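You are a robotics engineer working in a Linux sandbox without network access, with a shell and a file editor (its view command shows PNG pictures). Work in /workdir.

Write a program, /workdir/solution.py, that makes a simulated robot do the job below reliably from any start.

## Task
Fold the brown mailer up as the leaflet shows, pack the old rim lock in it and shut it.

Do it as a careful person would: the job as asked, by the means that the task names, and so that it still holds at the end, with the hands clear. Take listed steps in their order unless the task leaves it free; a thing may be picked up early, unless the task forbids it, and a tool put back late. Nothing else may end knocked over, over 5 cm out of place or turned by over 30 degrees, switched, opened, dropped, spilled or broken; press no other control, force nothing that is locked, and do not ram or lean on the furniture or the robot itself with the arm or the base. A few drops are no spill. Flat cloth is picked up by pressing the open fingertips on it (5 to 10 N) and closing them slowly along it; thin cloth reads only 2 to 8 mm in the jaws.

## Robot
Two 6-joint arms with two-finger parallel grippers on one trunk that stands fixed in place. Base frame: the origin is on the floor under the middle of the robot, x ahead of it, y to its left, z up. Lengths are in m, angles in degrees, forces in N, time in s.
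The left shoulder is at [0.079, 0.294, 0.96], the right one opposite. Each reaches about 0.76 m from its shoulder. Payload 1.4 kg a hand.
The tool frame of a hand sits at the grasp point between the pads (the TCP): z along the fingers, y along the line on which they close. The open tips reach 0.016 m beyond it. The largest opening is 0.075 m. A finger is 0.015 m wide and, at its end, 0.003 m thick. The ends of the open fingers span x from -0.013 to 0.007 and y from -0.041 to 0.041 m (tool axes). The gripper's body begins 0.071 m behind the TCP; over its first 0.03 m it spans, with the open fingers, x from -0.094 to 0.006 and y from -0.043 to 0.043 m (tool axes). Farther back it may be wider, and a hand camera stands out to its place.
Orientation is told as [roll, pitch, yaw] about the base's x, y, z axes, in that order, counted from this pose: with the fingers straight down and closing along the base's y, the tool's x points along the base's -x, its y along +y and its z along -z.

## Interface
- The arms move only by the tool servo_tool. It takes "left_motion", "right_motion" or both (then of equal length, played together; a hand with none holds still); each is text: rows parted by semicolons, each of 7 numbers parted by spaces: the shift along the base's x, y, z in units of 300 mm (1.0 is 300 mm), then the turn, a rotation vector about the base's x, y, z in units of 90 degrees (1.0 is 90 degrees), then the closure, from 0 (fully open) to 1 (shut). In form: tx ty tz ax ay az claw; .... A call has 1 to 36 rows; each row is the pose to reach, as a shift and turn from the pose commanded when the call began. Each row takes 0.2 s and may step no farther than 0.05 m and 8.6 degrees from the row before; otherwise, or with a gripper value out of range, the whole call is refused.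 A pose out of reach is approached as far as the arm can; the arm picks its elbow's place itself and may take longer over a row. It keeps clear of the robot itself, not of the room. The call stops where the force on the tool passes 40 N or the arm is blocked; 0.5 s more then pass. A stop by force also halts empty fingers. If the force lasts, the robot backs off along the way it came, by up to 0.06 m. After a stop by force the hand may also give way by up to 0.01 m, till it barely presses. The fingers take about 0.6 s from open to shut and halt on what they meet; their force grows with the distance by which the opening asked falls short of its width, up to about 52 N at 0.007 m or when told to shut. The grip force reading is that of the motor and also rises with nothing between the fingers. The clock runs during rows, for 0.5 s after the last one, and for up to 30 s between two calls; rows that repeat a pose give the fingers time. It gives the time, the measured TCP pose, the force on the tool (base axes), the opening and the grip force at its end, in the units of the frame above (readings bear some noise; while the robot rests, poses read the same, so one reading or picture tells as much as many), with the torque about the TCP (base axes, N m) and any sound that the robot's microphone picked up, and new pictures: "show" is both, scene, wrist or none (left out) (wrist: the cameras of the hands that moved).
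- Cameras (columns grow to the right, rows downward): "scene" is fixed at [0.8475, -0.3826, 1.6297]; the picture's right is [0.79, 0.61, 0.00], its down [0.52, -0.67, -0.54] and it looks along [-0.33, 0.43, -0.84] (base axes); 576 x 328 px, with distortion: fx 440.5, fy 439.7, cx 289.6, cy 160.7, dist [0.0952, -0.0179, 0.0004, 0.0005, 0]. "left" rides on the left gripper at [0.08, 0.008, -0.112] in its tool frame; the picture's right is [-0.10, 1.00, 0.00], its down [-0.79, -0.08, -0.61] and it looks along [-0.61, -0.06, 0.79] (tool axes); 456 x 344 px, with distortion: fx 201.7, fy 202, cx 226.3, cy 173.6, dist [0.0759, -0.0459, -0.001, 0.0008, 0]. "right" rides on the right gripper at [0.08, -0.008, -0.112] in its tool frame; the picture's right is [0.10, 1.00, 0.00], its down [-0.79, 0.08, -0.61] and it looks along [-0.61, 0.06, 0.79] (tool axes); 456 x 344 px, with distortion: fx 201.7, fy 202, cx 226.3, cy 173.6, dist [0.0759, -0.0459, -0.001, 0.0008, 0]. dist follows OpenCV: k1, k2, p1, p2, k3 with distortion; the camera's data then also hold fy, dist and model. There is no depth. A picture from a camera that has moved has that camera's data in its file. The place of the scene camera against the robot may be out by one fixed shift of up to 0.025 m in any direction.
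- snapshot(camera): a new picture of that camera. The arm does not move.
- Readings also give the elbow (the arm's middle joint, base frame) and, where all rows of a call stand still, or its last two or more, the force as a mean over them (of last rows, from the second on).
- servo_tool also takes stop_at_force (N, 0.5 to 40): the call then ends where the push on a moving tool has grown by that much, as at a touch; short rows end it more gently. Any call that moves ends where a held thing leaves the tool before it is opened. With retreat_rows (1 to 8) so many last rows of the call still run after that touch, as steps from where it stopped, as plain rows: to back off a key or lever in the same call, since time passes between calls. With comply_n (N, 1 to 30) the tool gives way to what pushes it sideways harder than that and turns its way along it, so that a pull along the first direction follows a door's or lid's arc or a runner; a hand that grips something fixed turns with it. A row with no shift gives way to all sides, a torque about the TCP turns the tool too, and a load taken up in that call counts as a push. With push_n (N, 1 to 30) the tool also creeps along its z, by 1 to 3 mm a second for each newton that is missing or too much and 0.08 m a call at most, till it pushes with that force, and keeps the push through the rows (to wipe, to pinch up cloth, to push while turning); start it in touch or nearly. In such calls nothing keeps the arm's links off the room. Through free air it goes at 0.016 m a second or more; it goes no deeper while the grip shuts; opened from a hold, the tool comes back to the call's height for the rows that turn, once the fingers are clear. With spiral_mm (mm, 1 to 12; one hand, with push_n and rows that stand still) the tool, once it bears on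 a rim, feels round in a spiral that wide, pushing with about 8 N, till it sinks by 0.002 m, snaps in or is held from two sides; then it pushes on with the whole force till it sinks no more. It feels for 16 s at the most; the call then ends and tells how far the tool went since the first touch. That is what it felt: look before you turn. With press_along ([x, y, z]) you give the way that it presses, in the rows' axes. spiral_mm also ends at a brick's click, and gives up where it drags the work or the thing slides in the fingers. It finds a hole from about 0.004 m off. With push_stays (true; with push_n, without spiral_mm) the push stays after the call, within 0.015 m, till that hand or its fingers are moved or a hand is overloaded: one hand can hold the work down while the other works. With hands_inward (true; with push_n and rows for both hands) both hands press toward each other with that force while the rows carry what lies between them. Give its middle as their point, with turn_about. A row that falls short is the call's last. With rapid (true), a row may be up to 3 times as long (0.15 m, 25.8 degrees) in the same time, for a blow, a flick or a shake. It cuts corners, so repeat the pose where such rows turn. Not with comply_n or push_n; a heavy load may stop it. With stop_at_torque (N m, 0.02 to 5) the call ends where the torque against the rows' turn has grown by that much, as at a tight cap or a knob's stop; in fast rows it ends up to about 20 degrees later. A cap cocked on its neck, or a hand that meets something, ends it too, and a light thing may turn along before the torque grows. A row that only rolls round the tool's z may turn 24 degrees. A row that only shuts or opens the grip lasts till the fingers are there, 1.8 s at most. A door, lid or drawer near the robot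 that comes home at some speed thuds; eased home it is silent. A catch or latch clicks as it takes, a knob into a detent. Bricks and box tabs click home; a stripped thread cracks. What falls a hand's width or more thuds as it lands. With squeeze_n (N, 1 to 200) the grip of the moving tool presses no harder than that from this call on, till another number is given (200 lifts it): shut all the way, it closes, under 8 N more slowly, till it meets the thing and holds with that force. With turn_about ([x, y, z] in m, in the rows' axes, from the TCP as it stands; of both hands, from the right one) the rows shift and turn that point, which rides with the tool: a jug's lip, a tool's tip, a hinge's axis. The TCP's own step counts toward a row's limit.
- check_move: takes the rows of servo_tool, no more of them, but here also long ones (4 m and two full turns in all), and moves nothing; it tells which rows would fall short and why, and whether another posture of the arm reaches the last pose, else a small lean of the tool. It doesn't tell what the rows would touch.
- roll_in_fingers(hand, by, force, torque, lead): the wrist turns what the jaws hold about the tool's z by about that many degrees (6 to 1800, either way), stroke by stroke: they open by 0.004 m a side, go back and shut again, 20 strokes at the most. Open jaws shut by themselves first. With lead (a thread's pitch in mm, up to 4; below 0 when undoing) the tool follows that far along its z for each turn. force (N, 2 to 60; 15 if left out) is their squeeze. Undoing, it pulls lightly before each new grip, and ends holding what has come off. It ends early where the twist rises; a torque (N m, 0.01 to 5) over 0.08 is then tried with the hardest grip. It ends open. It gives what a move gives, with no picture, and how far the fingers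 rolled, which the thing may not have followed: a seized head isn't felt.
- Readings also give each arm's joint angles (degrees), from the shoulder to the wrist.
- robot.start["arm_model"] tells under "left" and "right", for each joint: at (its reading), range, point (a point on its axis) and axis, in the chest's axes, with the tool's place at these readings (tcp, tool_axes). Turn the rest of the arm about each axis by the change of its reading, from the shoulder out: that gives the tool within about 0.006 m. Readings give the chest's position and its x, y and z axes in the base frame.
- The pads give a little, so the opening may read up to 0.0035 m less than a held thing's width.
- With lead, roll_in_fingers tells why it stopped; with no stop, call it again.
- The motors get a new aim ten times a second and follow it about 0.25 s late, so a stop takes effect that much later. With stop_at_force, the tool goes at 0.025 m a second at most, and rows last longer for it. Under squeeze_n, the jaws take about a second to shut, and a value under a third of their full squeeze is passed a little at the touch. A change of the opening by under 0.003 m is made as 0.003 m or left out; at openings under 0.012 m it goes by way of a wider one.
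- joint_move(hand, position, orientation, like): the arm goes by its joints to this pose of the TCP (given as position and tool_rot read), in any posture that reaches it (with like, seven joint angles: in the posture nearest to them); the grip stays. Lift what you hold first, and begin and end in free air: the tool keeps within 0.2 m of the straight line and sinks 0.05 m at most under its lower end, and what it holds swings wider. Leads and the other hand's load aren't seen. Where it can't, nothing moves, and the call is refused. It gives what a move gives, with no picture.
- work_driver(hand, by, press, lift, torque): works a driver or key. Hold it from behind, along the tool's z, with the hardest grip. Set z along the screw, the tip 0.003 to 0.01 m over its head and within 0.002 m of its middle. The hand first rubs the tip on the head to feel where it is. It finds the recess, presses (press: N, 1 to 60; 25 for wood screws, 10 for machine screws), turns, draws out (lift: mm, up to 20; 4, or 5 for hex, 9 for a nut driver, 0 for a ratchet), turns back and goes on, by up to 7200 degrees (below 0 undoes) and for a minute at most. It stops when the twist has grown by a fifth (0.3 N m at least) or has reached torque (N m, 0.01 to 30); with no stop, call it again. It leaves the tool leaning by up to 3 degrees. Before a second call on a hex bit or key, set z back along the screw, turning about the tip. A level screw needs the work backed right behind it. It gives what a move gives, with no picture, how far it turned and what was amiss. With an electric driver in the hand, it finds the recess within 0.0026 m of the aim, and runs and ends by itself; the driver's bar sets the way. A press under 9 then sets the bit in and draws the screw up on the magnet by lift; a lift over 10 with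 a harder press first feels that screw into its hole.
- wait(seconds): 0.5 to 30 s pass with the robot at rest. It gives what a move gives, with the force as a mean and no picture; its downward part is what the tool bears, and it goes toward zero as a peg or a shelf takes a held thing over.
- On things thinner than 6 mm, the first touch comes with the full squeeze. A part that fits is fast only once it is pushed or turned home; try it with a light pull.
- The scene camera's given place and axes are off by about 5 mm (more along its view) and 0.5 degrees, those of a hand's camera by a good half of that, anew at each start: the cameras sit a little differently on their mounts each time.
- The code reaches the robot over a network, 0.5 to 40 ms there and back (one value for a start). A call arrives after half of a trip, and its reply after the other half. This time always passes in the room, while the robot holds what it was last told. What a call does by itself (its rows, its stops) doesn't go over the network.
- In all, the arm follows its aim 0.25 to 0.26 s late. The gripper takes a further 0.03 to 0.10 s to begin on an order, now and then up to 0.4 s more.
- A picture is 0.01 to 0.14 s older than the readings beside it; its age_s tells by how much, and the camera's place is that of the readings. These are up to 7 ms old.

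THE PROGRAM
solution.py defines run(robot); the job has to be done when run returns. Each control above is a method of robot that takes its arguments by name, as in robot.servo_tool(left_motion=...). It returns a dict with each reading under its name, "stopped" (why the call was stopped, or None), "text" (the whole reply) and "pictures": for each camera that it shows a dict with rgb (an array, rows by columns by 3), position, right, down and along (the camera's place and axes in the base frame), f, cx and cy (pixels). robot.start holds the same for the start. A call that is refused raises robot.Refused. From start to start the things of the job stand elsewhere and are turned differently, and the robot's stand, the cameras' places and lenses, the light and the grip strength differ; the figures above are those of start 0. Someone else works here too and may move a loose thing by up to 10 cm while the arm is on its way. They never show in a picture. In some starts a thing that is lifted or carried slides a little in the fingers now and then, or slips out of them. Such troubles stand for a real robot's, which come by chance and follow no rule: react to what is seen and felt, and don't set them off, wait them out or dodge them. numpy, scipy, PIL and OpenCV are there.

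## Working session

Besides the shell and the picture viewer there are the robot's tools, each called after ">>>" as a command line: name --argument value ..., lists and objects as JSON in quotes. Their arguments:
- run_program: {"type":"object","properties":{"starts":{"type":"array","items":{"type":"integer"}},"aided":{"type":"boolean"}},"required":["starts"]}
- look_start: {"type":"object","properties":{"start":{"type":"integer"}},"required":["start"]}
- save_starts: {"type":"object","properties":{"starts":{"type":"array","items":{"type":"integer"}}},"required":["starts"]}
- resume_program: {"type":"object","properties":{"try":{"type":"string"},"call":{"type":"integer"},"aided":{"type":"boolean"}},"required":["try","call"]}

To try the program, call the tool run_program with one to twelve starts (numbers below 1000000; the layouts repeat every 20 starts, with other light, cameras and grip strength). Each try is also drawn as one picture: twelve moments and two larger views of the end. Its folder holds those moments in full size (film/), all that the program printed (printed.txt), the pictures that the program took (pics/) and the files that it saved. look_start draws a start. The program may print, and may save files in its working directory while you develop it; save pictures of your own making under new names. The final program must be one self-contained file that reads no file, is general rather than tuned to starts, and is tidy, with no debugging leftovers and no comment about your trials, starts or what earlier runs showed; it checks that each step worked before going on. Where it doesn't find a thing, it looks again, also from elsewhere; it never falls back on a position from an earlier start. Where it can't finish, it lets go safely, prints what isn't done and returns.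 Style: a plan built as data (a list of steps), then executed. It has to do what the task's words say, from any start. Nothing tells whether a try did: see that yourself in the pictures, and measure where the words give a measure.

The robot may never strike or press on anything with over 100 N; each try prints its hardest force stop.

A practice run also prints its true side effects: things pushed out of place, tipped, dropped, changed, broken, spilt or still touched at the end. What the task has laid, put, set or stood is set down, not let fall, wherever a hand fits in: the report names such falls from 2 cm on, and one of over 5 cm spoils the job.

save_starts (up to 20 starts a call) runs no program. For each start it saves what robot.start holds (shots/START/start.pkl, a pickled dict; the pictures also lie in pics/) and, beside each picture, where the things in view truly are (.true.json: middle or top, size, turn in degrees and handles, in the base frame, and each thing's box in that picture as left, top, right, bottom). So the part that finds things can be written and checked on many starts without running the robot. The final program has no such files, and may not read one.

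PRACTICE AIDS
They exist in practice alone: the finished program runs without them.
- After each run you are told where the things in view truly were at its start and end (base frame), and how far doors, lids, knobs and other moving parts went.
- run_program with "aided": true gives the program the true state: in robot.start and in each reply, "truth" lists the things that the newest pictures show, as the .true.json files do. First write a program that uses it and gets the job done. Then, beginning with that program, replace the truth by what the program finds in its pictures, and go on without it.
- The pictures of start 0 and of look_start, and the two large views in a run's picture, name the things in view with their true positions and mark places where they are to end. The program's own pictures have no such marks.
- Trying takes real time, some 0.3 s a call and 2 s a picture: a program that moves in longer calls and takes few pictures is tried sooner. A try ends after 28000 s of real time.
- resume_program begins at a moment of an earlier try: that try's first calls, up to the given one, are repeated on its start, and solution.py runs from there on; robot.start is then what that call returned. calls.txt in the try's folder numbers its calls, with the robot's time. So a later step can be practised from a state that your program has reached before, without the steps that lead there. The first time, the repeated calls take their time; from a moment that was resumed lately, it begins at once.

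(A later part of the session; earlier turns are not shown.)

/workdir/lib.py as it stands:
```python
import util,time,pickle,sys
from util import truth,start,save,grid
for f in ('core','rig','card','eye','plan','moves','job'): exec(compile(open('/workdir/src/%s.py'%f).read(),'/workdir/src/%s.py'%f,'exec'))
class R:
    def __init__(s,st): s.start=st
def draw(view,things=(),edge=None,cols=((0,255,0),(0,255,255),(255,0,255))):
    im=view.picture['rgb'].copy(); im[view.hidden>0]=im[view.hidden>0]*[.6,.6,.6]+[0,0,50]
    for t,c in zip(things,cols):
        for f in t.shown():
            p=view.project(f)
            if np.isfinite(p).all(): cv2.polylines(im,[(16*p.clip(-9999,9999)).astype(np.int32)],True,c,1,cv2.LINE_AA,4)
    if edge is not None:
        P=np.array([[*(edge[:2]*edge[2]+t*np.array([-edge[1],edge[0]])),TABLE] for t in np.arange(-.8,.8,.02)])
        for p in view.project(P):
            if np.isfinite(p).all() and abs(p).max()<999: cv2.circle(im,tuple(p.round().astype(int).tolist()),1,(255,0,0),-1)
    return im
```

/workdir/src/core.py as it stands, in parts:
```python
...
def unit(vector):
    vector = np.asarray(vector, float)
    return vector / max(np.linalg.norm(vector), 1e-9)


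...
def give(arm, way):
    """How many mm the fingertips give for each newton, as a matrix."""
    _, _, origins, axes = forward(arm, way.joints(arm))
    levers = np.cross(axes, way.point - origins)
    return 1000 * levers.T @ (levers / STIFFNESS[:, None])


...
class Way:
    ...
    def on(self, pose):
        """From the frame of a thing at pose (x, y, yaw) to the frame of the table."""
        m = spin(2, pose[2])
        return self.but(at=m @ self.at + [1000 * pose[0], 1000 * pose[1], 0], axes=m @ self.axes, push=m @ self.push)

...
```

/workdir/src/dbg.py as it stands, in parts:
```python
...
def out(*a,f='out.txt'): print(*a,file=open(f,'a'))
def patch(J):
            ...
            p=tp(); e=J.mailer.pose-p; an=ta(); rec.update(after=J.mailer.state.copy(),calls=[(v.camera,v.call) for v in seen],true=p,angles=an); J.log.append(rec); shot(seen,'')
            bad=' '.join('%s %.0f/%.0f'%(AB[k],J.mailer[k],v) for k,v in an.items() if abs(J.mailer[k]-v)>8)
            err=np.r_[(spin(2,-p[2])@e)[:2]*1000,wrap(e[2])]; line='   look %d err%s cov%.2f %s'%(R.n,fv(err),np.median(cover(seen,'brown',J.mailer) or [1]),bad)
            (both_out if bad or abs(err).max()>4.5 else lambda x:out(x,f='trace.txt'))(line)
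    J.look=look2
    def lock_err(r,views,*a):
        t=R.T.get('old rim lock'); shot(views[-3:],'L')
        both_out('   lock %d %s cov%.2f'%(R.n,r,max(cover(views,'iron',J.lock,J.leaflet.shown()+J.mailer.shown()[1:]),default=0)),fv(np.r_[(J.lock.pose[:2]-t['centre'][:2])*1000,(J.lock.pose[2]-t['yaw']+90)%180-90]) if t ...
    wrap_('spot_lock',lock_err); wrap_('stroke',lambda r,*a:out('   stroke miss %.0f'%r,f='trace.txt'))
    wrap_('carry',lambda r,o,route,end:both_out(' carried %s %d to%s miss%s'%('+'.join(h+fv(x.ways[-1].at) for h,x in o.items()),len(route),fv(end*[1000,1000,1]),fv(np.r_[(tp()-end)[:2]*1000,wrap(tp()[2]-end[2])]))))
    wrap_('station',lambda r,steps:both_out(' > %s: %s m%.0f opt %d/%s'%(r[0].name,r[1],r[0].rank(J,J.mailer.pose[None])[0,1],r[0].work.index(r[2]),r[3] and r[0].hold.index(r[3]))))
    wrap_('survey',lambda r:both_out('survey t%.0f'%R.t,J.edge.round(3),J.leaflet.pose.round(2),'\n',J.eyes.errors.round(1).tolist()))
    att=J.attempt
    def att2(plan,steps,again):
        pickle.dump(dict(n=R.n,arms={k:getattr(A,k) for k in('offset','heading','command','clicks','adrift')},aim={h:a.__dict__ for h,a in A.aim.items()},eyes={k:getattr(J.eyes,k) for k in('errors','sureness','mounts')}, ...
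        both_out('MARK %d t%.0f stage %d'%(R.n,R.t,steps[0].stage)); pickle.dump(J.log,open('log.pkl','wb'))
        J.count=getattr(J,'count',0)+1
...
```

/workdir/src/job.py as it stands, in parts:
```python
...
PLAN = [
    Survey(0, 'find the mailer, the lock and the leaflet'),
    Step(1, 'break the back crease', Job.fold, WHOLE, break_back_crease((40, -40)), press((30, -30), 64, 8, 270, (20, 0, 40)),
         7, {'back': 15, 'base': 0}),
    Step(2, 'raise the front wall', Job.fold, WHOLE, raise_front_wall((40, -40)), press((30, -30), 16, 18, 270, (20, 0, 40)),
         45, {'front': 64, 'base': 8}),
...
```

```bash
cd /workdir; cat > o.sh <<'EOF'
# short log of a run: o.sh NNN
for d in runs/$1*; do echo "== $d"; grep -v "^MARK\|^   lock .* True\|^ \[\[\|^survey\|look [0-9]* err([-0-9 ]*) cov[.0-9]* $" $d/out.txt | cut -c1-${2:-130} | sed 's/the commanded pose is now the measured one//'; done
EOF
bash o.sh 072
```

```text
== runs/072_start0
    4 lock at (684 -74 750) -79.0
 carried left(-120 0 3)+right(120 0 3) 4 to(429 -19 -38) miss(-5 5 2)
 > break the back crease: right m16 opt 23/21
 > raise the front wall: right m15 opt 23/21
 > raise the back wall: left m18 opt 19/0
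 > raise the back wall: left m19 opt 19/0
 carried left(-25 -54 15) 5 to(478 -18 -80) miss(-8 -3 0)
 > fold the right front ear in: right m25 opt 0/0
   look 235 err(3 4 0) cov1.00 tu 13/-1
   look 242 err(3 4 0) cov1.00 lw 8/0
 > fold the right back ear in: right m25 opt 3/0
   look 262 err(4 5 1) cov1.00 tu 12/-1
    270 lock at (700 14 750) -81.0
 > fold the left back ear in: left m25 opt 5/4
 > fold the left front ear in: left m17 opt 6/12
   look 334 err(4 3 1) cov0.99 lfe 20/90
   look 337 err(4 3 1) cov0.99 lfe 19/90
 > fold the left front ear in: left m18 opt 6/5
   look 341 err(4 3 1) cov1.00 lfe 33/90
   look 348 err(5 3 1) cov1.00 lfe 33/90
 > roll the right side wall over: right m25 opt 0/10
    382 heard: click
 > roll the left side wall over: left m19 opt 4/8
   look 399 err(5 4 1) cov0.99 tu 14/-1
   look 406 err(5 4 0) cov0.99 ro 81/89
    414 heard: click
   look 426 err(5 4 0) cov0.99 tu 8/-1
   look 437 err(5 4 -1) cov0.98 lfe 74/89
 carried left(25 -54 15) 12 to(423 244 -80) miss(-13 3 0)
 > bring the lock within reach: right m25 opt 86/None
    453 lock at (660 40 750) -81.0
    453 stopped in row 6 (right hand): the arm was blocked (hand on something outside); 
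TROUBLE 453 stopped in row 6 (right hand): the arm was blocked (hand on something outside); the commanded pose is now the measured
   look 474 err(4 2 0) cov0.99 rfe 81/89
 carried left(25 -54 15) 3 to(413 294 -65) miss(-11 1 0)
 > bring the lock within reach: left m25 opt 78/None
    487 left hand out of reach, approached as far as the arm can: row 29 (row 29: the arm would meet the other arm; short by 0.039
TROUBLE 487 a pose was out of reach
   look 493 err(4 1 0) cov0.99 lt 83/91
 > bring the lock within reach: left m25 opt 78/None
    498 left hand out of reach, approached as far as the arm can: row 27 (row 27: the arm would meet the other arm; short by 0.029
TROUBLE 498 a pose was out of reach
    499 left hand out of reach, approached as far as the arm can: row 1 (row 1: the arm would meet the other arm; short by 0.016 m
    500 left hand out of reach, approached as far as the arm can: row 1 (row 1: the arm would meet the other arm; short by 0.04 m 
   look 504 err(6 2 0) cov0.99 lt 82/91
 > bring the lock within reach: left m25 opt 78/None
    508 right hand out of reach, approached as far as the arm can: row 7 (row 7: the arm would meet the other arm; short by 0.003 
    511 left hand out of reach, approached as far as the arm can: row 1 (row 1: the arm would meet the other arm; short by 0.048 m
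TROUBLE 511 a pose was out of reach
    512 left hand out of reach, approached as far as the arm can: row 1 (row 1: the arm would meet the other arm; short by 0.042 m
   look 517 err(7 2 0) cov0.99 lt 79/91
 > bring the lock within reach: left m25 opt 78/None
    523 left hand out of reach, approached as far as the arm can: row 1 (row 1: the arm would meet the other arm; short by 0.049 m
TROUBLE 523 a pose was out of reach
    524 left hand out of reach, approached as far as the arm can: row 1 (row 1: the arm would meet the other arm; short by 0.024 m
    525 left hand out of reach, approached as far as the arm can: row 1 (row 1: the arm would meet the other arm; short by 0.027 m
   look 530 err(7 1 0) cov1.00 lt 78/91 rw 9/0
 > bring the lock within reach: left m25 opt 78/None
    536 left hand out of reach, approached as far as the arm can: row 1 (row 1: the arm would meet the other arm; short by 0.04 m 
TROUBLE 536 a pose was out of reach
    537 left hand out of reach, approached as far as the arm can: row 1 (row 1: the arm would meet the other arm; short by 0.024 m
    538 left hand out of reach, approached as far as the arm can: row 1 (row 1: the arm would meet the other arm; short by 0.025 m
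    539 right hand out of reach, approached as far as the arm can: row 11 (row 11: the arm would meet the other arm; short by 0.00
    540 right hand out of reach, approached as far as the arm can: row 1 (row 1: the arm would meet the other arm; short by 0.004 
   look 544 err(7 1 0) cov1.00 lt 73/91 rw 9/0
 > bring the lock within reach: left m25 opt 78/None
    548 right hand out of reach, approached as far as the arm can: row 1 (row 1: the arm would meet the other arm; short by 0.004 
    549 right hand out of reach, approached as far as the arm can: row 1 (row 1: the arm would meet the other arm; short by 0.004 
    550 right hand out of reach, approached as far as the arm can: row 1 (row 1: the arm would meet the other arm; short by 0.004 
    551 right hand out of reach, approached as far as the arm can: row 1 (row 1: the arm would meet the other arm; short by 0.004 
    552 right hand out of reach, approached as far as the arm can: row 1 (row 1: the arm would meet the other arm; short by 0.004 
    553 right hand out of reach, approached as far as the arm can: row 1 (row 1: the arm would meet the other arm; short by 0.004 
    554 right hand out of reach, approached as far as the arm can: row 1 (row 1: the arm would meet the other arm; short by 0.003 
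TROUBLE 554 a pose was out of reach
    555 left hand out of reach, approached as far as the arm can: row 1 (row 1: the arm would meet the other arm; short by 0.025 m
    556 left hand out of reach, approached as far as the arm can: row 1 (row 1: the arm would meet the other arm; short by 0.025 m
    557 right hand out of reach, approached as far as the arm can: row 5 (row 5: the arm would meet the other arm; short by 0.003 
    558 right hand out of reach, approached as far as the arm can: row 1 (row 1: the arm would meet the other arm; short by 0.004 
    559 right hand out of reach, approached as far as the arm can: row 1 (row 1: the arm would meet the other arm; short by 0.004 
    560 right hand out of reach, approached as far as the arm can: row 1 (row 1: the arm would meet the other arm; short by 0.005 
    561 right hand out of reach, approached as far as the arm can: row 1 (row 1: the arm would meet the other arm; short by 0.006 
    562 right hand out of reach, approached as far as the arm can: row 1 (row 1: the arm would meet the other arm; short by 0.007 
   look 565 err(6 1 0) cov1.00 lt 69/91 rw 8/0
 > bring the lock within reach: left m25 opt 78/None
    569 right hand out of reach, approached as far as the arm can: row 1 (row 1: the arm would meet the other arm; short by 0.009 
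    570 right hand out of reach, approached as far as the arm can: row 1 (row 1: the arm would meet the other arm; short by 0.01 m
    571 right hand out of reach, approached as far as the arm can: row 1 (row 1: the arm would meet the other arm; short by 0.01 m
TROUBLE 571 a pose was out of reach
    572 left hand out of reach, approached as far as the arm can: row 1 (row 1: the arm would meet the other arm; short by 0.049 m
    573 right hand out of reach, approached as far as the arm can: row 1 (row 1: the arm would meet the other arm; short by 0.006 
    574 right hand out of reach, approached as far as the arm can: row 1 (row 1: the arm would meet the other arm; short by 0.007 
    575 right hand out of reach, approached as far as the arm can: row 1 (row 1: the arm would meet the other arm; short by 0.008 
    576 right hand out of reach, approached as far as the arm can: row 1 (row 1: the arm would meet the other arm; short by 0.009 
   look 579 err(6 1 0) cov1.00 lt 65/91 rw 8/0
 > bring the lock within reach: left m25 opt 78/None
    583 right hand out of reach, approached as far as the arm can: row 1 (row 1: the arm would meet the other arm; short by 0.013 
    584 right hand out of reach, approached as far as the arm can: row 1 (row 1: the arm would meet the other arm; short by 0.012 
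    585 right hand out of reach, approached as far as the arm can: row 1 (row 1: the arm would meet the other arm; short by 0.011 
TROUBLE 585 a pose was out of reach
    586 left hand out of reach, approached as far as the arm can: row 1 (row 1: the arm would meet the other arm; short by 0.026 m
    587 right hand out of reach, approached as far as the arm can: row 1 (row 1: the arm would meet the other arm; short by 0.006 
    588 right hand out of reach, approached as far as the arm can: row 1 (row 1: the arm would meet the other arm; short by 0.007 
    589 right hand out of reach, approached as far as the arm can: row 1 (row 1: the arm would meet the other arm; short by 0.008 
    590 right hand out of reach, approached as far as the arm can: row 1 (row 1: the arm would meet the other arm; short by 0.009 
END t878 real1157 ['bring the lock within reach', 'pack the lock']
== runs/072_start2
    4 lock at (532 282 750) 160.0
    9 left hand out of reach, approached as far as the arm can: row 16 (row 16: the arm would meet the robot's body; short by 0.00
    10 left hand out of reach, approached as far as the arm can: row 1 (row 1: the arm would meet the robot's body; short by 0.015
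    11 left hand out of reach, approached as far as the arm can: row 1 (row 1: the arm would meet the robot's body; short by 0.023
TROUBLE 11 a pose was out of reach
    14 left hand out of reach, approached as far as the arm can: row 6 (row 6: joint 4 at its end (1 is at the shoulder); short by
 carried left(0 160 3)+right(0 0 3) 7 to(313 204 -7) miss(-4 -7 -1)
 carried left(0 0 3) 1 to(310 176 -7) miss(0 -3 -1)
 > break the back crease: right m25 opt 0/3
 > break the back crease: right m25 opt 0/3
   look 130 err(-1 2 0) cov1.00 ba 4/13 tilt 5/13
 > raise the front wall: right m24 opt 0/3
   look 154 err(0 3 0) cov1.00 rfe -10/0
 > raise the back wall: left m24 opt 6/2
 carried left(45 -54 15) 11 to(386 250 -82) miss(1 -3 1)
 > fold the right front ear in: right m25 opt 0/18
   look 271 err(-3 2 1) cov1.00 rfe 90/80
 > fold the right back ear in: right m25 opt 3/18
   look 275 err(-3 1 1) cov1.00 rfe 90/80
   look 282 err(-4 2 1) cov1.00 rfe 90/80
   look 294 err(-3 2 0) cov1.00 rfe 90/80 rbe 89/80
 > fold the left back ear in: left m13 opt 5/13
   look 299 err(-4 2 0) cov1.00 rfe 90/80 rbe 89/80 rw 7/-1
   look 306 err(-5 2 1) cov1.00 rfe 90/80 rbe 89/80 rw 7/-1
   look 320 err(-3 2 0) cov1.00 rfe 90/80 rbe 89/80
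 > fold the left front ear in: left m16 opt 7/8
   look 324 err(-4 2 1) cov1.00 rfe 90/80 rbe 89/80
   look 331 err(-4 2 0) cov1.00 rfe 90/80 rbe 89/80
   look 346 err(-4 1 1) cov1.00 rfe 90/80 rbe 89/79
 > roll the right side wall over: right m23 opt 2/10
   look 350 err(-4 1 1) cov1.00 rfe 90/80 rbe 89/79
   look 357 err(-4 2 0) cov1.00 rfe 90/80 rbe 89/79
    365 heard: click
   look 386 err(-2 1 0) cov0.99 li -11/-19
 carried left(45 -54 15) 6 to(360 210 -111) miss(-1 1 0)
 > roll the left side wall over: left m25 opt 4/13
   look 402 err(-4 1 1) cov0.99 li -10/-19
   look 409 err(-4 0 1) cov1.00 lbe 98/89
    417 heard: click
   look 440 err(-4 1 0) cov1.00 ro 81/89
 carried left(-45 -54 15) 12 to(359 238 -274) miss(2 0 0)
 > pack the lock: left m25 opt 2/2
    457 stopped in row 5 (left hand): the held thing left the tool; 
TROUBLE 457 stopped in row 5 (left hand): the held thing left the tool; 
 > pack the lock: left m25 opt 2/2
    476 lock at (533 281 825) 148.0
    477 lock at (366 235 829) -94.0
   look 480 err(2 -5 1) cov0.96 tu 12/1
    482 lock at (366 234 754) -93.0
   look 491 err(3 -1 0) cov0.97 tu 11/1
 > fold the left wing in: right m25 opt 0/3
   look 495 err(2 -2 0) cov0.97 rt 84/94
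   look 502 err(3 -2 1) cov0.98 rt 84/94
    504 lock at (370 237 753) -93.0
   look 518 err(4 -1 1) cov0.97 tu 16/1 rt 84/94 rw 8/-1
 > fold the right wing in: left m14 opt 1/7
   look 523 err(4 -2 1) cov0.98 tu 10/1 rt 84/94
    525 lock at (362 239 753) -94.0
   look 530 err(2 -1 1) cov0.99 tu 10/1 rt 81/94
    532 lock at (369 238 753) -94.0
   look 542 err(1 -2 1) cov0.99 rt 78/94
   look 546 err(2 -1 0) cov0.91 rt 76/94
    550 lock at (355 248 753) -19.0
    553 lock at (356 252 753) -18.0
   look 562 err(-2 -4 0) cov0.96 rfe 81/89 rt 73/94
 carried left(25 -54 31) 5 to(356 243 -197) miss(-5 1 -1)
 > fold the tuck flap: left m24 opt 4/None
   look 567 err(-2 -5 0) cov0.94 rfe 81/89 rt 70/94
    569 lock at (357 256 753) -18.0
    570 lock at (358 255 760) -18.0
    573 lock at (358 256 753) -18.0
   look 580 err(-1 -2 0) cov0.97 rt 65/94
 > shut the lid: left m25 opt 4/None
   look 584 err(-1 -3 0) cov0.93 rt 61/94
   look 612 err(-2 -5 0) cov0.95 li -0/-8 rt 58/94
   look 615 err(-2 -5 0) cov0.95 rt 54/94
 > shut the lid: left m25 opt 4/None
   look 619 err(-1 -4 0) cov0.93 rt 53/94
   look 643 err(-1 -3 0) cov1.00 rt 47/94
END t991 real1362 []
== runs/072_start3
    4 lock at (588 -172 750) 35.0
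 carried left(-120 0 3)+right(120 0 3) 2 to(382 -9 -38) miss(3 0 -3)
 carried left(-120 0 3)+right(120 0 3) 4 to(359 -58 -56) miss(13 8 3)
 carried left(-120 0 3)+right(120 0 3) 4 to(346 -113 -46) miss(5 -1 4)
 > break the back crease: right m25 opt 3/21
 > raise the front wall: right m25 opt 3/21
 > raise the back wall: left m25 opt 13/2
 > raise the back wall: left m25 opt 13/2
 carried left(-45 -54 15) 12 to(434 -142 -95) miss(6 4 0)
 > fold the left front ear in: left m25 opt 0/4
   look 288 err(1 0 0) cov1.00 tu 10/1
   look 295 err(3 3 0) cov0.99 ro 9/0
 > fold the left back ear in: left m25 opt 3/4
   look 314 err(1 0 0) cov1.00 tu 10/1
 > fold the right back ear in: right m25 opt 3/1
   look 359 err(0 0 0) cov1.00 rbe 88/80
 > fold the right front ear in: right m25 opt 6/1
   look 363 err(0 -1 0) cov1.00 rbe 88/80
   look 370 err(1 -3 1) cov1.00 rbe 88/80
 > roll the left side wall over: left m25 opt 0/13
 > roll the left side wall over: left m25 opt 0/13
   look 443 err(4 -1 1) cov0.99 rw 8/-1
   look 483 err(0 -1 1) cov1.00 tu 10/1 lt -42/18 li 76/21
   look 486 err(0 0 1) cov1.00 tu 9/1 lt -42/18 li 75/21
 > roll the left side wall over: left m25 opt 0/13
   look 490 err(0 0 0) cov1.00 tu 11/1 li 74/21 rw 7/-1
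   look 497 err(4 -2 1) cov0.99 lt -38/18 li 80/21 rw 10/-1
    503 stopped in row 3 (left hand): the held thing left the tool; 
   look 544 err(1 -2 1) cov1.00 tu 15/1 lt 20/29 li 85/72
   look 547 err(1 -2 1) cov1.00 tu 15/1 lt 18/29 li 84/72
 > roll the left side wall over: left m25 opt 0/13
   look 551 err(0 0 1) cov1.00 tu 14/1 li 84/72
   look 558 err(4 -2 0) cov0.99 lt 20/29 li 86/72 rw 10/-1
   look 598 err(1 -2 0) cov1.00 tu 13/1 lt -43/20 li 79/21
   look 601 err(0 -1 0) cov1.00 tu 13/1 lt -43/20 li 78/21
 > roll the left side wall over: left m25 opt 0/13
   look 605 err(0 0 0) cov1.00 tu 14/1 li 77/21 rw 7/-1
   look 612 err(5 -2 1) cov0.99 lt -39/20 li 80/21 rw 12/-1
   look 654 err(1 -2 0) cov1.00 tu 13/1 lbe 96/88 lt 16/29 li 83/69
END t1039 real1706 ['roll the left side wall over', 'roll the right side wall over']
== runs/072_start9
    4 lock at (599 306 750) 164.0
    19 left hand out of reach, approached as far as the arm can: row 24 (row 24: the arm would meet the robot's body; short by 0.0
 carried left(0 0 3) 4 to(355 243 46) miss(-11 6 -4)
    63 stopped in row 6 (right hand): the arm was blocked (hand on something outside); 
TROUBLE 63 stopped in row 6 (right hand): the arm was blocked (hand on something outside); the commanded pose is now the measured 
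    92 stopped in row 11 (right hand): the arm was blocked (hand on something outside); 
TROUBLE 92 stopped in row 11 (right hand): the arm was blocked (hand on something outside); the commanded pose is now the measured
 carried left(0 160 3)+right(0 0 3) 2 to(338 201 5) miss(4 -2 6)
 carried left(0 0 3) 1 to(350 172 11) miss(-8 5 -1)
 > break the back crease: right m25 opt 20/3
 > raise the front wall: right m25 opt 20/3
 > raise the back wall: left m19 opt 6/0
 carried left(25 -54 15) 12 to(402 199 -95) miss(-3 4 2)
 > fold the right back ear in: right m25 opt 3/0
   look 308 err(2 10 0) cov1.00 rbe 90/82
 > fold the left front ear in: left m25 opt 0/5
   look 313 err(2 10 0) cov1.00 tu 10/-1 rbe 90/82
   look 320 err(0 10 0) cov1.00 rbe 90/82
   look 335 err(2 9 1) cov1.00 tu 19/-1 rbe 90/82 rw 8/0
 > fold the right front ear in: right m25 opt 1/0
   look 340 err(3 10 0) cov1.00 tu 19/-1 rbe 90/82 rw 12/0
   look 347 err(2 10 0) cov1.00 rbe 90/82
   look 362 err(2 10 0) cov1.00 tu 18/-1 rfe 90/81 rbe 90/82 rw 13/0
   look 369 err(3 10 0) cov1.00 tu 21/-1 rfe 90/81 rbe 90/82 rw 13/0
   look 380 err(1 10 1) cov1.00 tu 11/-1 rfe 90/81 rbe 90/82 rw 9/0
 carried left(25 -54 15) 2 to(388 201 -94) miss(1 3 0)
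 > fold the left back ear in: left m25 opt 3/5
   look 385 err(0 10 1) cov1.00 tu 9/-1 rfe 90/81 rbe 90/82 rw 11/0
   look 392 err(2 11 0) cov1.00 rfe 90/81 rbe 90/82
   look 405 err(1 9 0) cov1.00 rfe 90/81 rbe 90/82
 > roll the left side wall over: left m25 opt 4/13
   look 409 err(1 10 1) cov1.00 rfe 90/81 rbe 90/82 rw 8/0
   look 416 err(0 10 1) cov1.00 rfe 90/81
    424 heard: click
   look 438 err(1 10 0) cov1.00 rfe 90/81
 > roll the right side wall over: right m25 opt 4/10
   look 442 err(1 9 0) cov1.00 rfe 90/81
   look 449 err(-1 10 0) cov1.00 lt 84/94 rfe 90/81
    466 heard: click
   look 478 err(1 10 -1) cov0.99 lt 81/94
   look 488 err(0 10 -1) cov0.99 lfe 79/89 lt 77/94
   look 499 err(-2 10 0) cov0.99 li -10/-18 lt 72/94
 carried right(25 -54 15) 7 to(326 177 -109) miss(-15 3 0)
 > pack the lock: left m25 opt 4/4
    506 lock at (600 303 825) 163.0
    507 lock at (318 184 828) 71.0
   look 510 err(-2 10 0) cov0.97 li -10/-18 lt 71/94
    512 lock at (316 183 754) 72.0
   look 521 err(-2 9 0) cov0.97 lt 66/94
 > fold the left wing in: left m21 opt 3/4
   look 526 err(-3 9 0) cov0.88 lt 57/94
   look 533 err(-3 9 0) cov0.99 lt 55/94
   look 545 err(-3 9 0) cov0.94 lt 52/94
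 > fold the right wing in: right m20 opt 5/0
   look 550 err(-3 8 -1) cov0.92 lt 52/94
   look 557 err(-5 6 -1) cov0.99 lt 51/94
   look 569 err(-6 7 0) cov0.96 lt 50/94
 > fold the tuck flap: right m25 opt 7/None
    570 left hand out of reach, approached as far as the arm can: row 24 (row 24: the arm would meet the robot's body; short by 0.
   look 575 err(-6 10 1) cov0.91 lt 42/94
    578 lock at (318 185 765) 68.0
    580 lock at (314 188 753) 67.0
   look 586 err(-6 9 0) cov0.93 lt 44/94
 > shut the lid: right m25 opt 7/None
   look 592 err(-4 10 0) cov0.90 lt 45/94
    616 lock at (332 175 753) 65.0
    620 lock at (319 186 753) 70.0
   look 629 err(-1 9 0) cov1.00 tu 79/98 lt 46/94
   look 632 err(-1 10 1) cov1.00 fr 81/89 tu 78/98 lt 46/94 ro 76/89
 > shut the lid: right m25 opt 7/None
   look 636 err(-2 9 1) cov1.00 fr 78/89 tu 80/98 lt 47/94 ro 75/89
TROUBLE 664 the lid did not follow
   look 672 err(-5 8 0) cov1.00 tu 89/98 lt 47/94 ro 79/89
 > shut the lid: right m25 opt 7/None
   look 676 err(-2 9 1) cov1.00 fr 79/89 lt 47/94 ro 78/89
TROUBLE 706 the lid did not follow
   look 714 err(-6 8 0) cov1.00 tu 89/98 lt 47/94
 > shut the lid: right m25 opt 7/None
   look 718 err(-6 9 0) cov1.00 fr 79/89 lt 46/94
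TROUBLE 748 the lid did not follow
   look 756 err(-7 8 0) cov0.99 tu 88/98 lt 47/94
 > shut the lid: right m25 opt 7/None
   look 760 err(-6 10 0) cov1.00 fr 80/89 lt 46/94
TROUBLE 792 the lid did not follow
    794 lock at (321 190 753) 70.0
END t1128 real1518 ['shut the lid']
```

View /workdir/runs/072_start2/film.png

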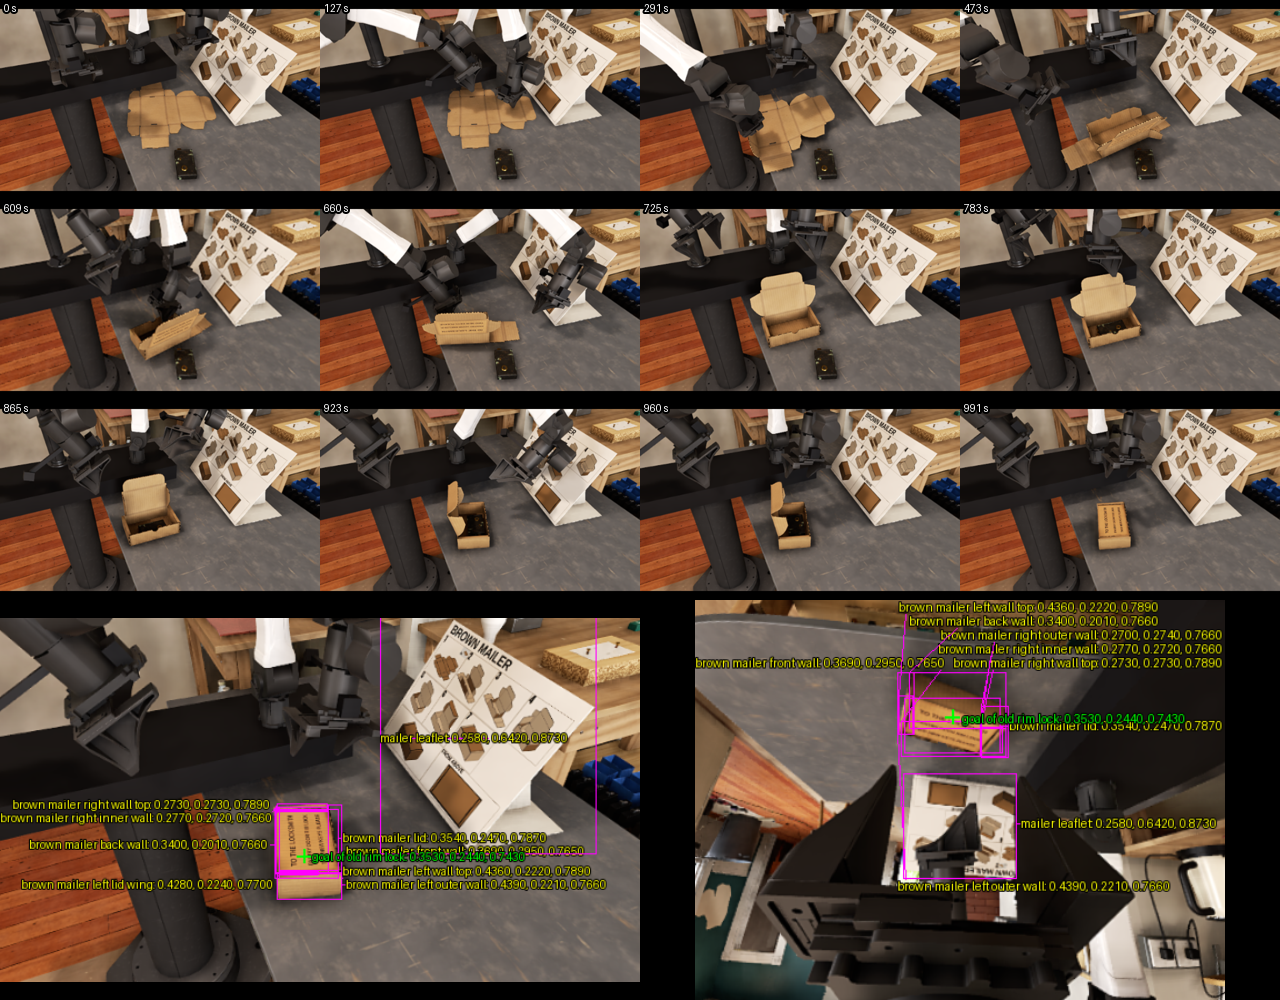

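```bash
cd /workdir; cat > tr.sh <<'EOF'
# tr.sh run from to [grep]
awk -v a=$2 -v b=$3 '/^  [0-9]+ t/ && $1>=a && $1<=b' runs/$1*/trace.txt | grep -e "${4:-.}" | sed 's/ t[0-9]* box/ /; s/^  //' | cut -c1-150
EOF
bash tr.sh 072_start3 160 260 "ba="; echo; bash tr.sh 072_start3 260 440 "ba=\|lt="; grep "stroke miss" runs/072_start3/trace.txt | tr -d '\n' | sed 's/   stroke miss//g'
```

```text
177 (361 -112 -37) |l(-34 108 153) e(-1 41 119) w0 |r(28 -23 -1) e(-1 -4 -4) w0 ba=68 li=4
178 (361 -112 -37) |l(-34 57 40) e(-2 -10 5) w0 |r(27 -21 0) e(-2 -3 -3) w0 ba=80 li=1
180 (361 -112 -37) |l(-34 60 38) e(-1 -7 4) w0 ba=78
181 (361 -112 -37) |l(-33 63 37) e(0 -4 3) w0 ba=73
183 (361 -112 -37) |l(-32 55 36) e(0 4 -3) w0 |r(27 -21 0) e(-2 -3 -3) w0 ba=82
184 (361 -112 -37) |l(-33 54 36) e(0 2 -3) w0 ba=84
186 (361 -112 -37) |l(-32 52 37) e(0 1 -2) w0 ba=87
187 (361 -112 -37) |l(-33 42 36) e(-1 5 -3) w0 |r(27 -21 0) e(-2 -3 -3) w0 ba=104
188 (361 -112 -37) |l(-33 40 36) e(-1 3 -3) w0 ba=108
189 (361 -112 -37) |l(-31 35 38) e(1 -2 -1) w0 ba=114
190 (361 -113 -36) |l(-32 26 31) e(0 0 -2) w0 |r(27 -22 0) e(-1 -3 -3) w0 ba=132 li=-1
191 (361 -113 -36) |l(-32 24 28) e(0 7 4) w0 |r(27 -22 0) e(-1 -4 -3) w0 ba=135 li=-5
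193 (361 -113 -36) |l(-32 23 27) e(0 5 3) w0 ba=137 li=-8
196 (361 -113 -36) |l(-32 21 25) e(1 9 10) w0 |r(27 -22 -1) e(-1 -4 -4) w0 ba=141 li=-14 lbe=-14 rbe=-14
199 (361 -114 -36) |l(-32 20 23) e(0 6 8) w0 ba=144 lbe=-20 rbe=-20
202 (361 -114 -36) |l(-32 18 22) e(1 5 7) w0 ba=146 li=-22
203 (361 -114 -36) |l(-33 135 208) e(-2 0 -2) w0 |r(27 -22 -1) e(0 -5 -4) w0 ba=86 li=-9 rbe=-13
226 (360 -114 -36) |l(-33 51 47) e(-2 -16 13) w0 |r(29 -20 0) e(0 -2 -3) w0 ba=92
227 (360 -114 -36) |l(-33 54 45) e(-2 -13 11) w0 ba=90
228 (360 -114 -36) |l(-31 60 41) e(0 -7 7) w0 ba=86
231 (360 -114 -36) |l(-36 50 35) e(-5 -2 -4) w0 |r(29 -20 0) e(0 -2 -3) w0 ba=95
235 (360 -114 -36) |l(-34 37 34) e(-3 1 -4) w0 |r(29 -20 0) e(0 -2 -3) w0 ba=115
240 (360 -114 -36) |l(-33 26 28) e(-2 1 -4) w0 |r(29 -20 0) e(0 -2 -3) w0 ba=137
245 (360 -114 -36) |l(-33 24 26) e(-3 7 2) w0 |r(29 -20 -1) e(0 -2 -4) w0 ba=140 li=-13
247 (360 -114 -36) |l(-33 22 25) e(-2 6 1) w0 ba=142 lbe=-19 rbe=-19
251 (360 -115 -35) |l(-33 21 22) e(-2 8 7) w0 ba=145 li=-21 lbe=-26 rbe=-26
257 (360 -117 -35) |l(-30 137 209) e(1 1 -1) w0 |r(29 -20 -1) e(2 -4 -4) w0 ba=86 li=-10 lbe=-14 rbe=-14

274 (360 -116 -35) |l(-46 -53 14) e(-1 5 -1) w2 fr=88 ba=83
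276 (437 -138 -94) |l(-43 -54 23) e(-1 2 4) w2 fr=84 tilt=6
278 (440 -138 -95) |l(-45 -58 21) e(-3 0 -1) w75 fr=60 tilt=0
305 (446 -138 -95) |r(26 -53 15) e(0 1 1) w75 fr=60 ba=81
323 (448 -137 -95) |l(-62 28 19) e(1 1 3) w0 |r(27 -51 14) e(0 5 -1) w2 ba=76 lbe=148
396 (460 -144 -96) |r(50 -49 25) e(3 5 0) w2 ro=11 tilt=12
398 (461 -143 -97) |r(47 -51 12) e(3 3 -3) w2 lo=18 lt=8 li=8 ro=1 tilt=0
399 (461 -143 -97) |l(-67 -1 22) e(-5 0 2) w52 |r(47 -51 12) e(3 3 -3) w2 lfe=89 lo=88 lt=72 li=80
400 (460 -142 -96) |l(-86 0 26) e(0 -1 -2) w9 ba=78 lbe=90 lt=69 li=111
402 (460 -142 -96) |l(-86 -3 23) e(0 -3 -5) w9 lo=90 lt=66 li=114
403 (460 -142 -96) |l(-87 -2 6) e(-1 -3 -4) w9 ba=81
404 (460 -142 -96) |l(-84 -2 23) e(1 -3 -5) w16 lt=61 li=107
407 (460 -142 -96) |l(-87 -1 26) e(-1 -2 -2) w8 lt=65 li=115
410 (460 -142 -96) |l(-87 -5 2) e(-2 -6 -8) w9 lt=67 li=112
411 (460 -142 -96) |l(-84 -1 26) e(1 -2 -2) w15 lt=60 li=109
413 (460 -142 -96) |l(-87 -1 27) e(-1 -2 -1) w8 lt=63 li=116
417 (460 -142 -96) |l(-83 -2 23) e(2 -3 -5) w19 lt=60 li=107
419 (460 -142 -96) |l(-85 -2 60) e(-2 -2 -6) w0 lfe=87 lbe=88 lo=65 lt=39 li=70
420 (460 -142 -96) |l(-83 -2 52) e(1 -1 1) w0 lo=63 lt=42 li=76
421 (460 -142 -96) |l(-85 -1 100) e(-2 0 -1) w0 lo=52 lt=38 li=69
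 3 2 10 9 2 3 3 3 0 3 5 2 3
```

```bash
cd /workdir; bash tr.sh 072_start0 130 215 "ba=" | awk 'NR>6' | cut -c1-130; python - <<'EOF'
from lib import *
st=PLAN[3]
for n,i,p in ((3,13,(.361,-.112,-37)),(9,6,(.350,.172,11)),(2,6,(.310,.176,-7)),(0,19,(.424,-.027,-36))):
    w=[w for w in st.work[i].ways if w.stay][0].on(p); print(n,np.linalg.norm(give('left',w)@unit(w.push)).round(1),[round(np.linalg.norm(give('left',w)@unit(w.push)),1) for o in st.work[:12] for w in [[w for w in o.ways if w.stay][0].on(p)]])
EOF
grep "stroke miss" runs/072_start[029]/trace.txt | sed 's/.*start//; s/.trace.txt:   stroke miss//' | awk '{a[$1]=a[$1]" "$2} END{for(k in a) print k":"a[k]}'
```

```text
141 (424 -14 -35) |l(-26 29 31) e(-1 2 -2) w0 |r(32 -22 -1) e(-3 -4 -4) w0 ba=129
142 (424 -14 -35) |l(-27 26 28) e(-1 8 4) w0 |r(33 -23 -1) e(-2 -5 -4) w0 ba=135 li=-6
145 (424 -14 -35) |l(-27 24 27) e(-1 5 3) w0 ba=138
147 (424 -14 -35) |l(-27 23 25) e(-1 9 10) w0 |r(33 -24 -2) e(-2 -5 -5) w0 ba=140 li=-14 lbe=-12 rbe=-12
149 (424 -14 -35) |l(-27 21 23) e(-1 8 9) w0 ba=143 li=-18 lbe=-19 rbe=-19
151 (424 -14 -35) |l(-27 20 22) e(-1 6 7) w0 ba=146 lbe=-27 rbe=-27
152 (424 -14 -35) |l(-27 19 20) e(-1 5 5) w0 ba=150 li=-27 lbe=-42 rbe=-42
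153 (424 -15 -35) |l(-27 18 18) e(-1 4 3) w0 ba=155 li=-35 lbe=-61 rbe=-61
154 (424 -15 -35) |l(-25 137 211) e(0 1 1) w0 |r(32 -23 -1) e(-2 -6 -4) w0 ba=90 li=-15 lbe=-30 rbe=-30
177 (425 -14 -35) |l(-28 47 42) e(-2 -22 8) w0 |r(31 -23 -1) e(-4 -5 -4) w0 ba=98
178 (425 -14 -35) |l(-27 52 41) e(-1 -17 7) w0 ba=94
180 (425 -14 -35) |l(-25 65 36) e(1 -3 2) w0 ba=91
182 (425 -14 -35) |l(-34 47 33) e(-7 -6 -7) w0 |r(31 -23 0) e(-4 -4 -3) w0 ba=101
185 (425 -14 -35) |l(-28 50 38) e(-2 -3 -2) w0 ba=98
187 (425 -14 -35) |l(-28 37 36) e(-2 -1 -2) w0 |r(31 -23 0) e(-4 -4 -3) w0 ba=114
188 (425 -14 -35) |l(-29 25 28) e(-3 -1 -5) w0 |r(31 -23 -1) e(-4 -5 -4) w0 ba=137
193 (425 -14 -35) |l(-29 22 24) e(-3 4 0) w0 |r(30 -24 -1) e(-4 -6 -4) w0 ba=144 li=-19
198 (425 -14 -35) |l(-29 20 22) e(-3 7 7) w0 |r(30 -24 -1) e(-4 -6 -4) w0 ba=148 li=-24 lbe=-39 rbe=-39
199 (425 -14 -35) |l(-29 19 20) e(-3 6 6) w0 ba=151 li=-28 lbe=-46 rbe=-46
201 (425 -14 -35) |l(-29 18 19) e(-3 5 4) w0 ba=154 lbe=-57 rbe=-57
203 (425 -14 -35) |l(-29 17 17) e(-3 4 3) w0 ba=157 lbe=-66 rbe=-66
205 (425 -14 -35) |l(-28 134 210) e(-1 0 0) w0 |r(31 -25 -2) e(-4 -6 -5) w0 ba=93 li=-18 lbe=-38 rbe=-38
3 6.1 [np.float64(5.5), np.float64(6.9), np.float64(5.2), np.float64(5.6), np.float64(5.5), np.float64(7.8), np.float64(5.0), np.float64(7.1), np.float64(4.7), np.float64(5.0), np.float64(4.8), np.float64(7.8)]
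9 2.8 [np.float64(3.1), np.float64(4.5), np.float64(3.2), np.float64(3.3), np.float64(2.7), np.float64(5.5), np.float64(2.8), np.float64(4.9), np.float64(2.7), np.float64(2.8), np.float64(2.2), np.float64(5.5)]
2 2.3 [np.float64(2.7), np.float64(3.5), np.float64(3.4), np.float64(2.7), np.float64(2.8), np.float64(4.3), np.float64(2.3), np.float64(4.2), np.float64(2.8), np.float64(2.3), np.float64(2.3), np.float64(4.9)]
0 5.8 [np.float64(5.1), np.float64(6.2), np.float64(4.7), np.float64(5.1), np.float64(5.0), np.float64(7.1), np.float64(4.6), np.float64(6.6), np.float64(4.3), np.float64(4.6), np.float64(4.4), np.float64(7.3)]
0: 4 2 10 7 3 3 2 3 3 0 0
2: 12 9 2 8 3 3 2 2 0 0 3 3
9: 3 3 7 2 2 3 3 0 0 1 2
```

```bash
cd /workdir; bash tr.sh 072_start9 270 500 "w2 fr=\|w2 *$" | awk 'NR%4==1' | cut -c1-90; bash tr.sh 072_start9 576 626 "=" ; echo; bash tr.sh 072_start2 585 640 "="
```

```text
275 (342 184 10) |l(29 -54 15) e(-3 10 0) w2 fr=86 ba=91
291 (404 202 -93) |l(-21 -46 13) e(2 3 -2) w2 
329 (414 206 -93) |r(28 -44 18) e(-1 1 1) w2 
371 (434 202 -94) |l(27 -45 15) e(0 4 0) w2 fr=88
387 (390 205 -94) |r(24 -43 15) e(-2 2 0) w2 fr=88
412 (397 206 -93) |r(47 -43 13) e(1 4 -2) w2 
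472 (391 204 -93) |l(-43 -43 12) e(2 0 1) w2 
493 (311 180 -109) |r(26 -43 14) e(0 -1 -1) w2 
577 (330 177 -115) |r(-6 61 154) e(1 1 -1) w2 li=-3 tu=2
578 (330 178 -115) |r(-6 120 118) e(0 1 -2) w2 ba=88 li=-31 tu=114 tilt=11
580 (328 179 -115) |r(-5 69 149) e(1 2 -1) w2 li=-13 tu=72 tilt=0
581 (328 179 -115) |r(-4 69 148) e(1 2 -1) w30 tu=65
594 (328 179 -115) |r(-5 16 155) e(-1 -1 2) w42 ba=91 li=5 tu=72
595 (328 179 -115) |r(-5 -5 132) e(0 1 1) w32 li=18 tu=91
596 (328 179 -115) |r(-3 1 120) e(1 3 -2) w32 li=21 tu=112
597 (328 179 -115) |r(-4 2 116) e(1 2 2) w32 tu=118
599 (328 179 -115) |r(-3 -11 107) e(1 -3 2) w32 li=31
601 (328 179 -115) |r(-3 -20 96) e(1 -5 0) w32 li=40
606 (328 179 -115) |r(-3 -27 81) e(2 -4 -1) w32 li=52
611 (329 179 -115) |r(-3 -32 65) e(1 -4 -2) w32 li=64 tu=116
616 (346 165 -117) |r(-4 -38 50) e(4 13 -2) w32 li=74
620 (334 178 -112) |r(-4 -42 50) e(0 -8 -2) w33 tu=110
621 (334 178 -112) |r(-2 -13 65) e(2 -3 -6) w47 li=79 tu=98

586 (353 247 162) |l(0 3 154) e(1 -1 1) w42 li=-12 tu=78
587 (353 247 162) |l(1 -17 134) e(2 1 3) w33 li=6 tu=120
588 (353 247 162) |l(3 -11 119) e(3 4 -4) w33 li=-10 tu=126
589 (353 247 162) |l(4 -8 110) e(5 5 -5) w33 li=-14
590 (353 247 162) |l(4 -10 109) e(5 3 -5) w33 tu=123
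592 (353 247 162) |l(3 -11 109) e(4 1 -5) w33 tu=120
593 (353 247 162) |l(2 -13 111) e(3 0 -4) w33 tu=118
594 (353 247 162) |l(-2 -22 104) e(-1 -1 -1) w33 li=-11 tu=80
595 (353 247 162) |l(0 -33 90) e(1 -5 -5) w33 li=-8 tu=70
621 (354 248 163) |l(0 4 152) e(1 0 -1) w42 li=5 tu=78
622 (354 248 163) |l(1 -18 130) e(2 1 -1) w33 li=20 tu=90
623 (354 248 163) |l(1 -12 119) e(2 3 -3) w33 tu=111
624 (354 248 163) |l(1 -9 113) e(2 3 -1) w33 tu=122
629 (354 248 163) |l(1 -20 105) e(1 1 0) w33 li=29
630 (354 248 163) |l(1 -28 95) e(2 0 -1) w33 li=37
631 (354 248 163) |l(1 -36 82) e(2 0 0) w33 li=47
632 (354 248 163) |l(1 -40 67) e(2 -1 -1) w33 li=58
633 (354 248 163) |l(2 -42 52) e(3 -1 0) w33 li=69
635 (354 248 163) |l(1 -16 70) e(2 1 -2) w47 li=72 tu=102
636 (354 248 163) |l(1 -16 59) e(2 4 -2) w55 li=82 tu=97
637 (354 248 163) |l(1 -17 49) e(2 4 -2) w55 li=91 tu=88
```

```bash
cd /workdir; bash tr.sh 072_start9 510 574 | cut -c1-130; bash tr.sh 072_start2 492 562 | grep -v "w75 *$" | cut -c1-130 | head -40
```

```text
511 (311 180 -109) |l(-1 10 83) e(1 0 1) w56 
512 (312 181 -110) |l(-1 8 8) e(1 -1 1) w56 li=-21
513 (314 180 -111) |l(-1 6 8) e(1 -1 1) w64 
514 (314 180 -111) |l(0 7 83) e(1 0 1) w64 
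518 (314 180 -111) |l(-59 -27 272) e(0 -2 2) w75 
522 (314 180 -111) |l(-67 -78 249) e(1 0 2) w75 
523 (314 180 -111) |r(24 81 210) e(0 1 -1) w75 
527 (314 180 -111) |r(21 81 126) e(-1 0 0) w75 
528 (327 177 -111) |r(22 63 126) e(-2 -4 0) w2 li=-3
529 (325 177 -112) |r(22 54 126) e(-1 6 0) w2 ba=91 li=-1
530 (325 177 -112) |l(-147 104 165) e(-1 1 -1) w0 
534 (325 177 -112) |l(-96 116 105) e(0 -1 -1) w0 
535 (324 178 -112) |l(-59 36 106) e(0 -1 0) w0 |r(23 54 126) e(0 5 0) w2 lw=152
536 (324 178 -112) |l(-58 36 106) e(1 -1 0) w0 
537 (324 178 -112) |l(-147 31 192) e(0 0 1) w0 |r(23 54 126) e(0 5 0) w2 lw=90
538 (324 178 -112) |l(-97 -48 165) e(1 -2 1) w75 
539 (324 177 -112) |r(21 54 127) e(-1 1 1) w2 
540 (324 177 -112) |r(22 54 125) e(0 1 0) w75 li=-8
541 (324 177 -112) |r(21 72 211) e(0 1 0) w75 
542 (324 177 -112) |r(104 12 256) e(-1 2 0) w75 
546 (324 177 -112) |r(189 29 284) e(1 0 0) w75 
547 (324 177 -112) |l(-29 82 210) e(-1 2 -1) w75 
551 (324 177 -112) |l(-27 79 125) e(1 0 -1) w75 
552 (333 174 -113) |l(-27 58 122) e(1 -12 -4) w2 li=-2
553 (333 174 -113) |l(-28 52 122) e(0 4 -4) w2 li=0
554 (333 174 -113) |r(138 108 165) e(0 1 -1) w0 
558 (333 174 -113) |r(89 113 104) e(1 0 -2) w0 
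559 (330 177 -115) |r(49 38 106) e(-1 1 0) w0 |l(-28 52 123) e(0 1 -3) w2 rw=149
560 (330 177 -115) |r(49 39 106) e(-2 2 0) w0 
561 (330 177 -115) |r(138 34 192) e(0 0 1) w0 |l(-28 52 123) e(0 1 -3) w2 rw=88
562 (330 177 -115) |r(198 -70 258) e(-1 1 1) w75 
563 (330 177 -115) |l(-27 52 123) e(1 0 0) w2 
564 (330 177 -115) |l(-27 51 122) e(0 -1 0) w75 li=-7
565 (330 177 -115) |l(-27 71 213) e(2 -2 2) w75 
566 (330 177 -115) |l(-2 -13 281) e(1 -2 1) w75 
570 (330 177 -115) |l(-56 -143 210) e(0 -1 -1) w75 
572 (330 177 -115) |r(-5 54 210) e(1 -2 0) w75 
497 (352 239 85) |l(27 52 121) e(1 -5 -5) w2 ba=90 li=-1
498 (355 238 85) |l(28 48 121) e(1 10 -5) w2 li=1
499 (355 238 85) |r(-140 93 166) e(1 0 0) w0 
503 (355 238 85) |r(-93 104 105) e(-2 0 -1) w0 
504 (358 240 87) |r(-57 32 105) e(-2 5 -1) w0 |l(28 47 121) e(2 8 -5) w2 lw=148
505 (358 240 87) |r(-54 31 105) e(1 4 -1) w0 lw=151
506 (358 240 87) |r(-53 31 105) e(1 4 -1) w0 
507 (358 240 87) |r(-52 29 106) e(3 2 0) w0 
508 (358 240 87) |r(-51 29 106) e(3 2 0) w0 
509 (358 240 87) |r(-51 29 106) e(3 2 0) w0 
510 (358 240 86) |r(-141 21 191) e(2 1 0) w0 |l(28 48 121) e(2 8 -5) w2 lw=88
511 (358 240 86) |r(-164 49 208) e(0 -1 -2) w74 
512 (358 240 86) |l(28 48 121) e(1 0 0) w2 
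513 (358 240 86) |l(29 52 118) e(1 4 -3) w75 li=-6
520 (358 240 86) |r(-43 70 211) e(0 0 0) w74 
524 (358 240 86) |r(-43 68 127) e(0 -1 1) w74 
525 (347 242 86) |r(-44 52 124) e(0 -5 -2) w2 li=-2
526 (350 242 87) |r(-46 45 123) e(-3 6 -3) w2 li=1
527 (350 242 87) |l(141 100 167) e(-3 2 1) w0 
531 (350 242 87) |l(93 109 107) e(1 1 1) w0 
532 (354 241 86) |l(57 33 105) e(0 2 -1) w0 |r(-45 46 123) e(-2 3 -3) w2 rw=157
533 (354 241 86) |l(57 33 105) e(0 3 -1) w0 
534 (353 242 87) |l(144 25 190) e(0 1 -1) w0 |r(-46 46 123) e(-2 4 -3) w2 rw=93
536 (353 241 87) |r(-44 46 125) e(1 0 2) w2 
537 (353 242 87) |r(-44 47 125) e(2 1 2) w75 li=-6
548 (356 242 86) |l(27 -48 27) e(0 4 -4) w3 
549 (356 242 86) |l(27 -48 27) e(0 4 -4) w3 
550 (349 237 161) |l(27 -55 29) e(4 7 -2) w3 
551 (349 237 161) |l(27 -55 28) e(4 7 -3) w3 
552 (349 239 161) |l(27 -55 29) e(5 5 -2) w3 
553 (350 241 162) |l(26 -55 29) e(5 3 -2) w3 
554 (351 243 162) |l(26 -55 29) e(5 1 -2) w3 
555 (351 244 162) |l(26 -55 29) e(5 0 -2) w3 
556 (351 244 162) |l(26 -54 28) e(0 1 -1) w3 
```

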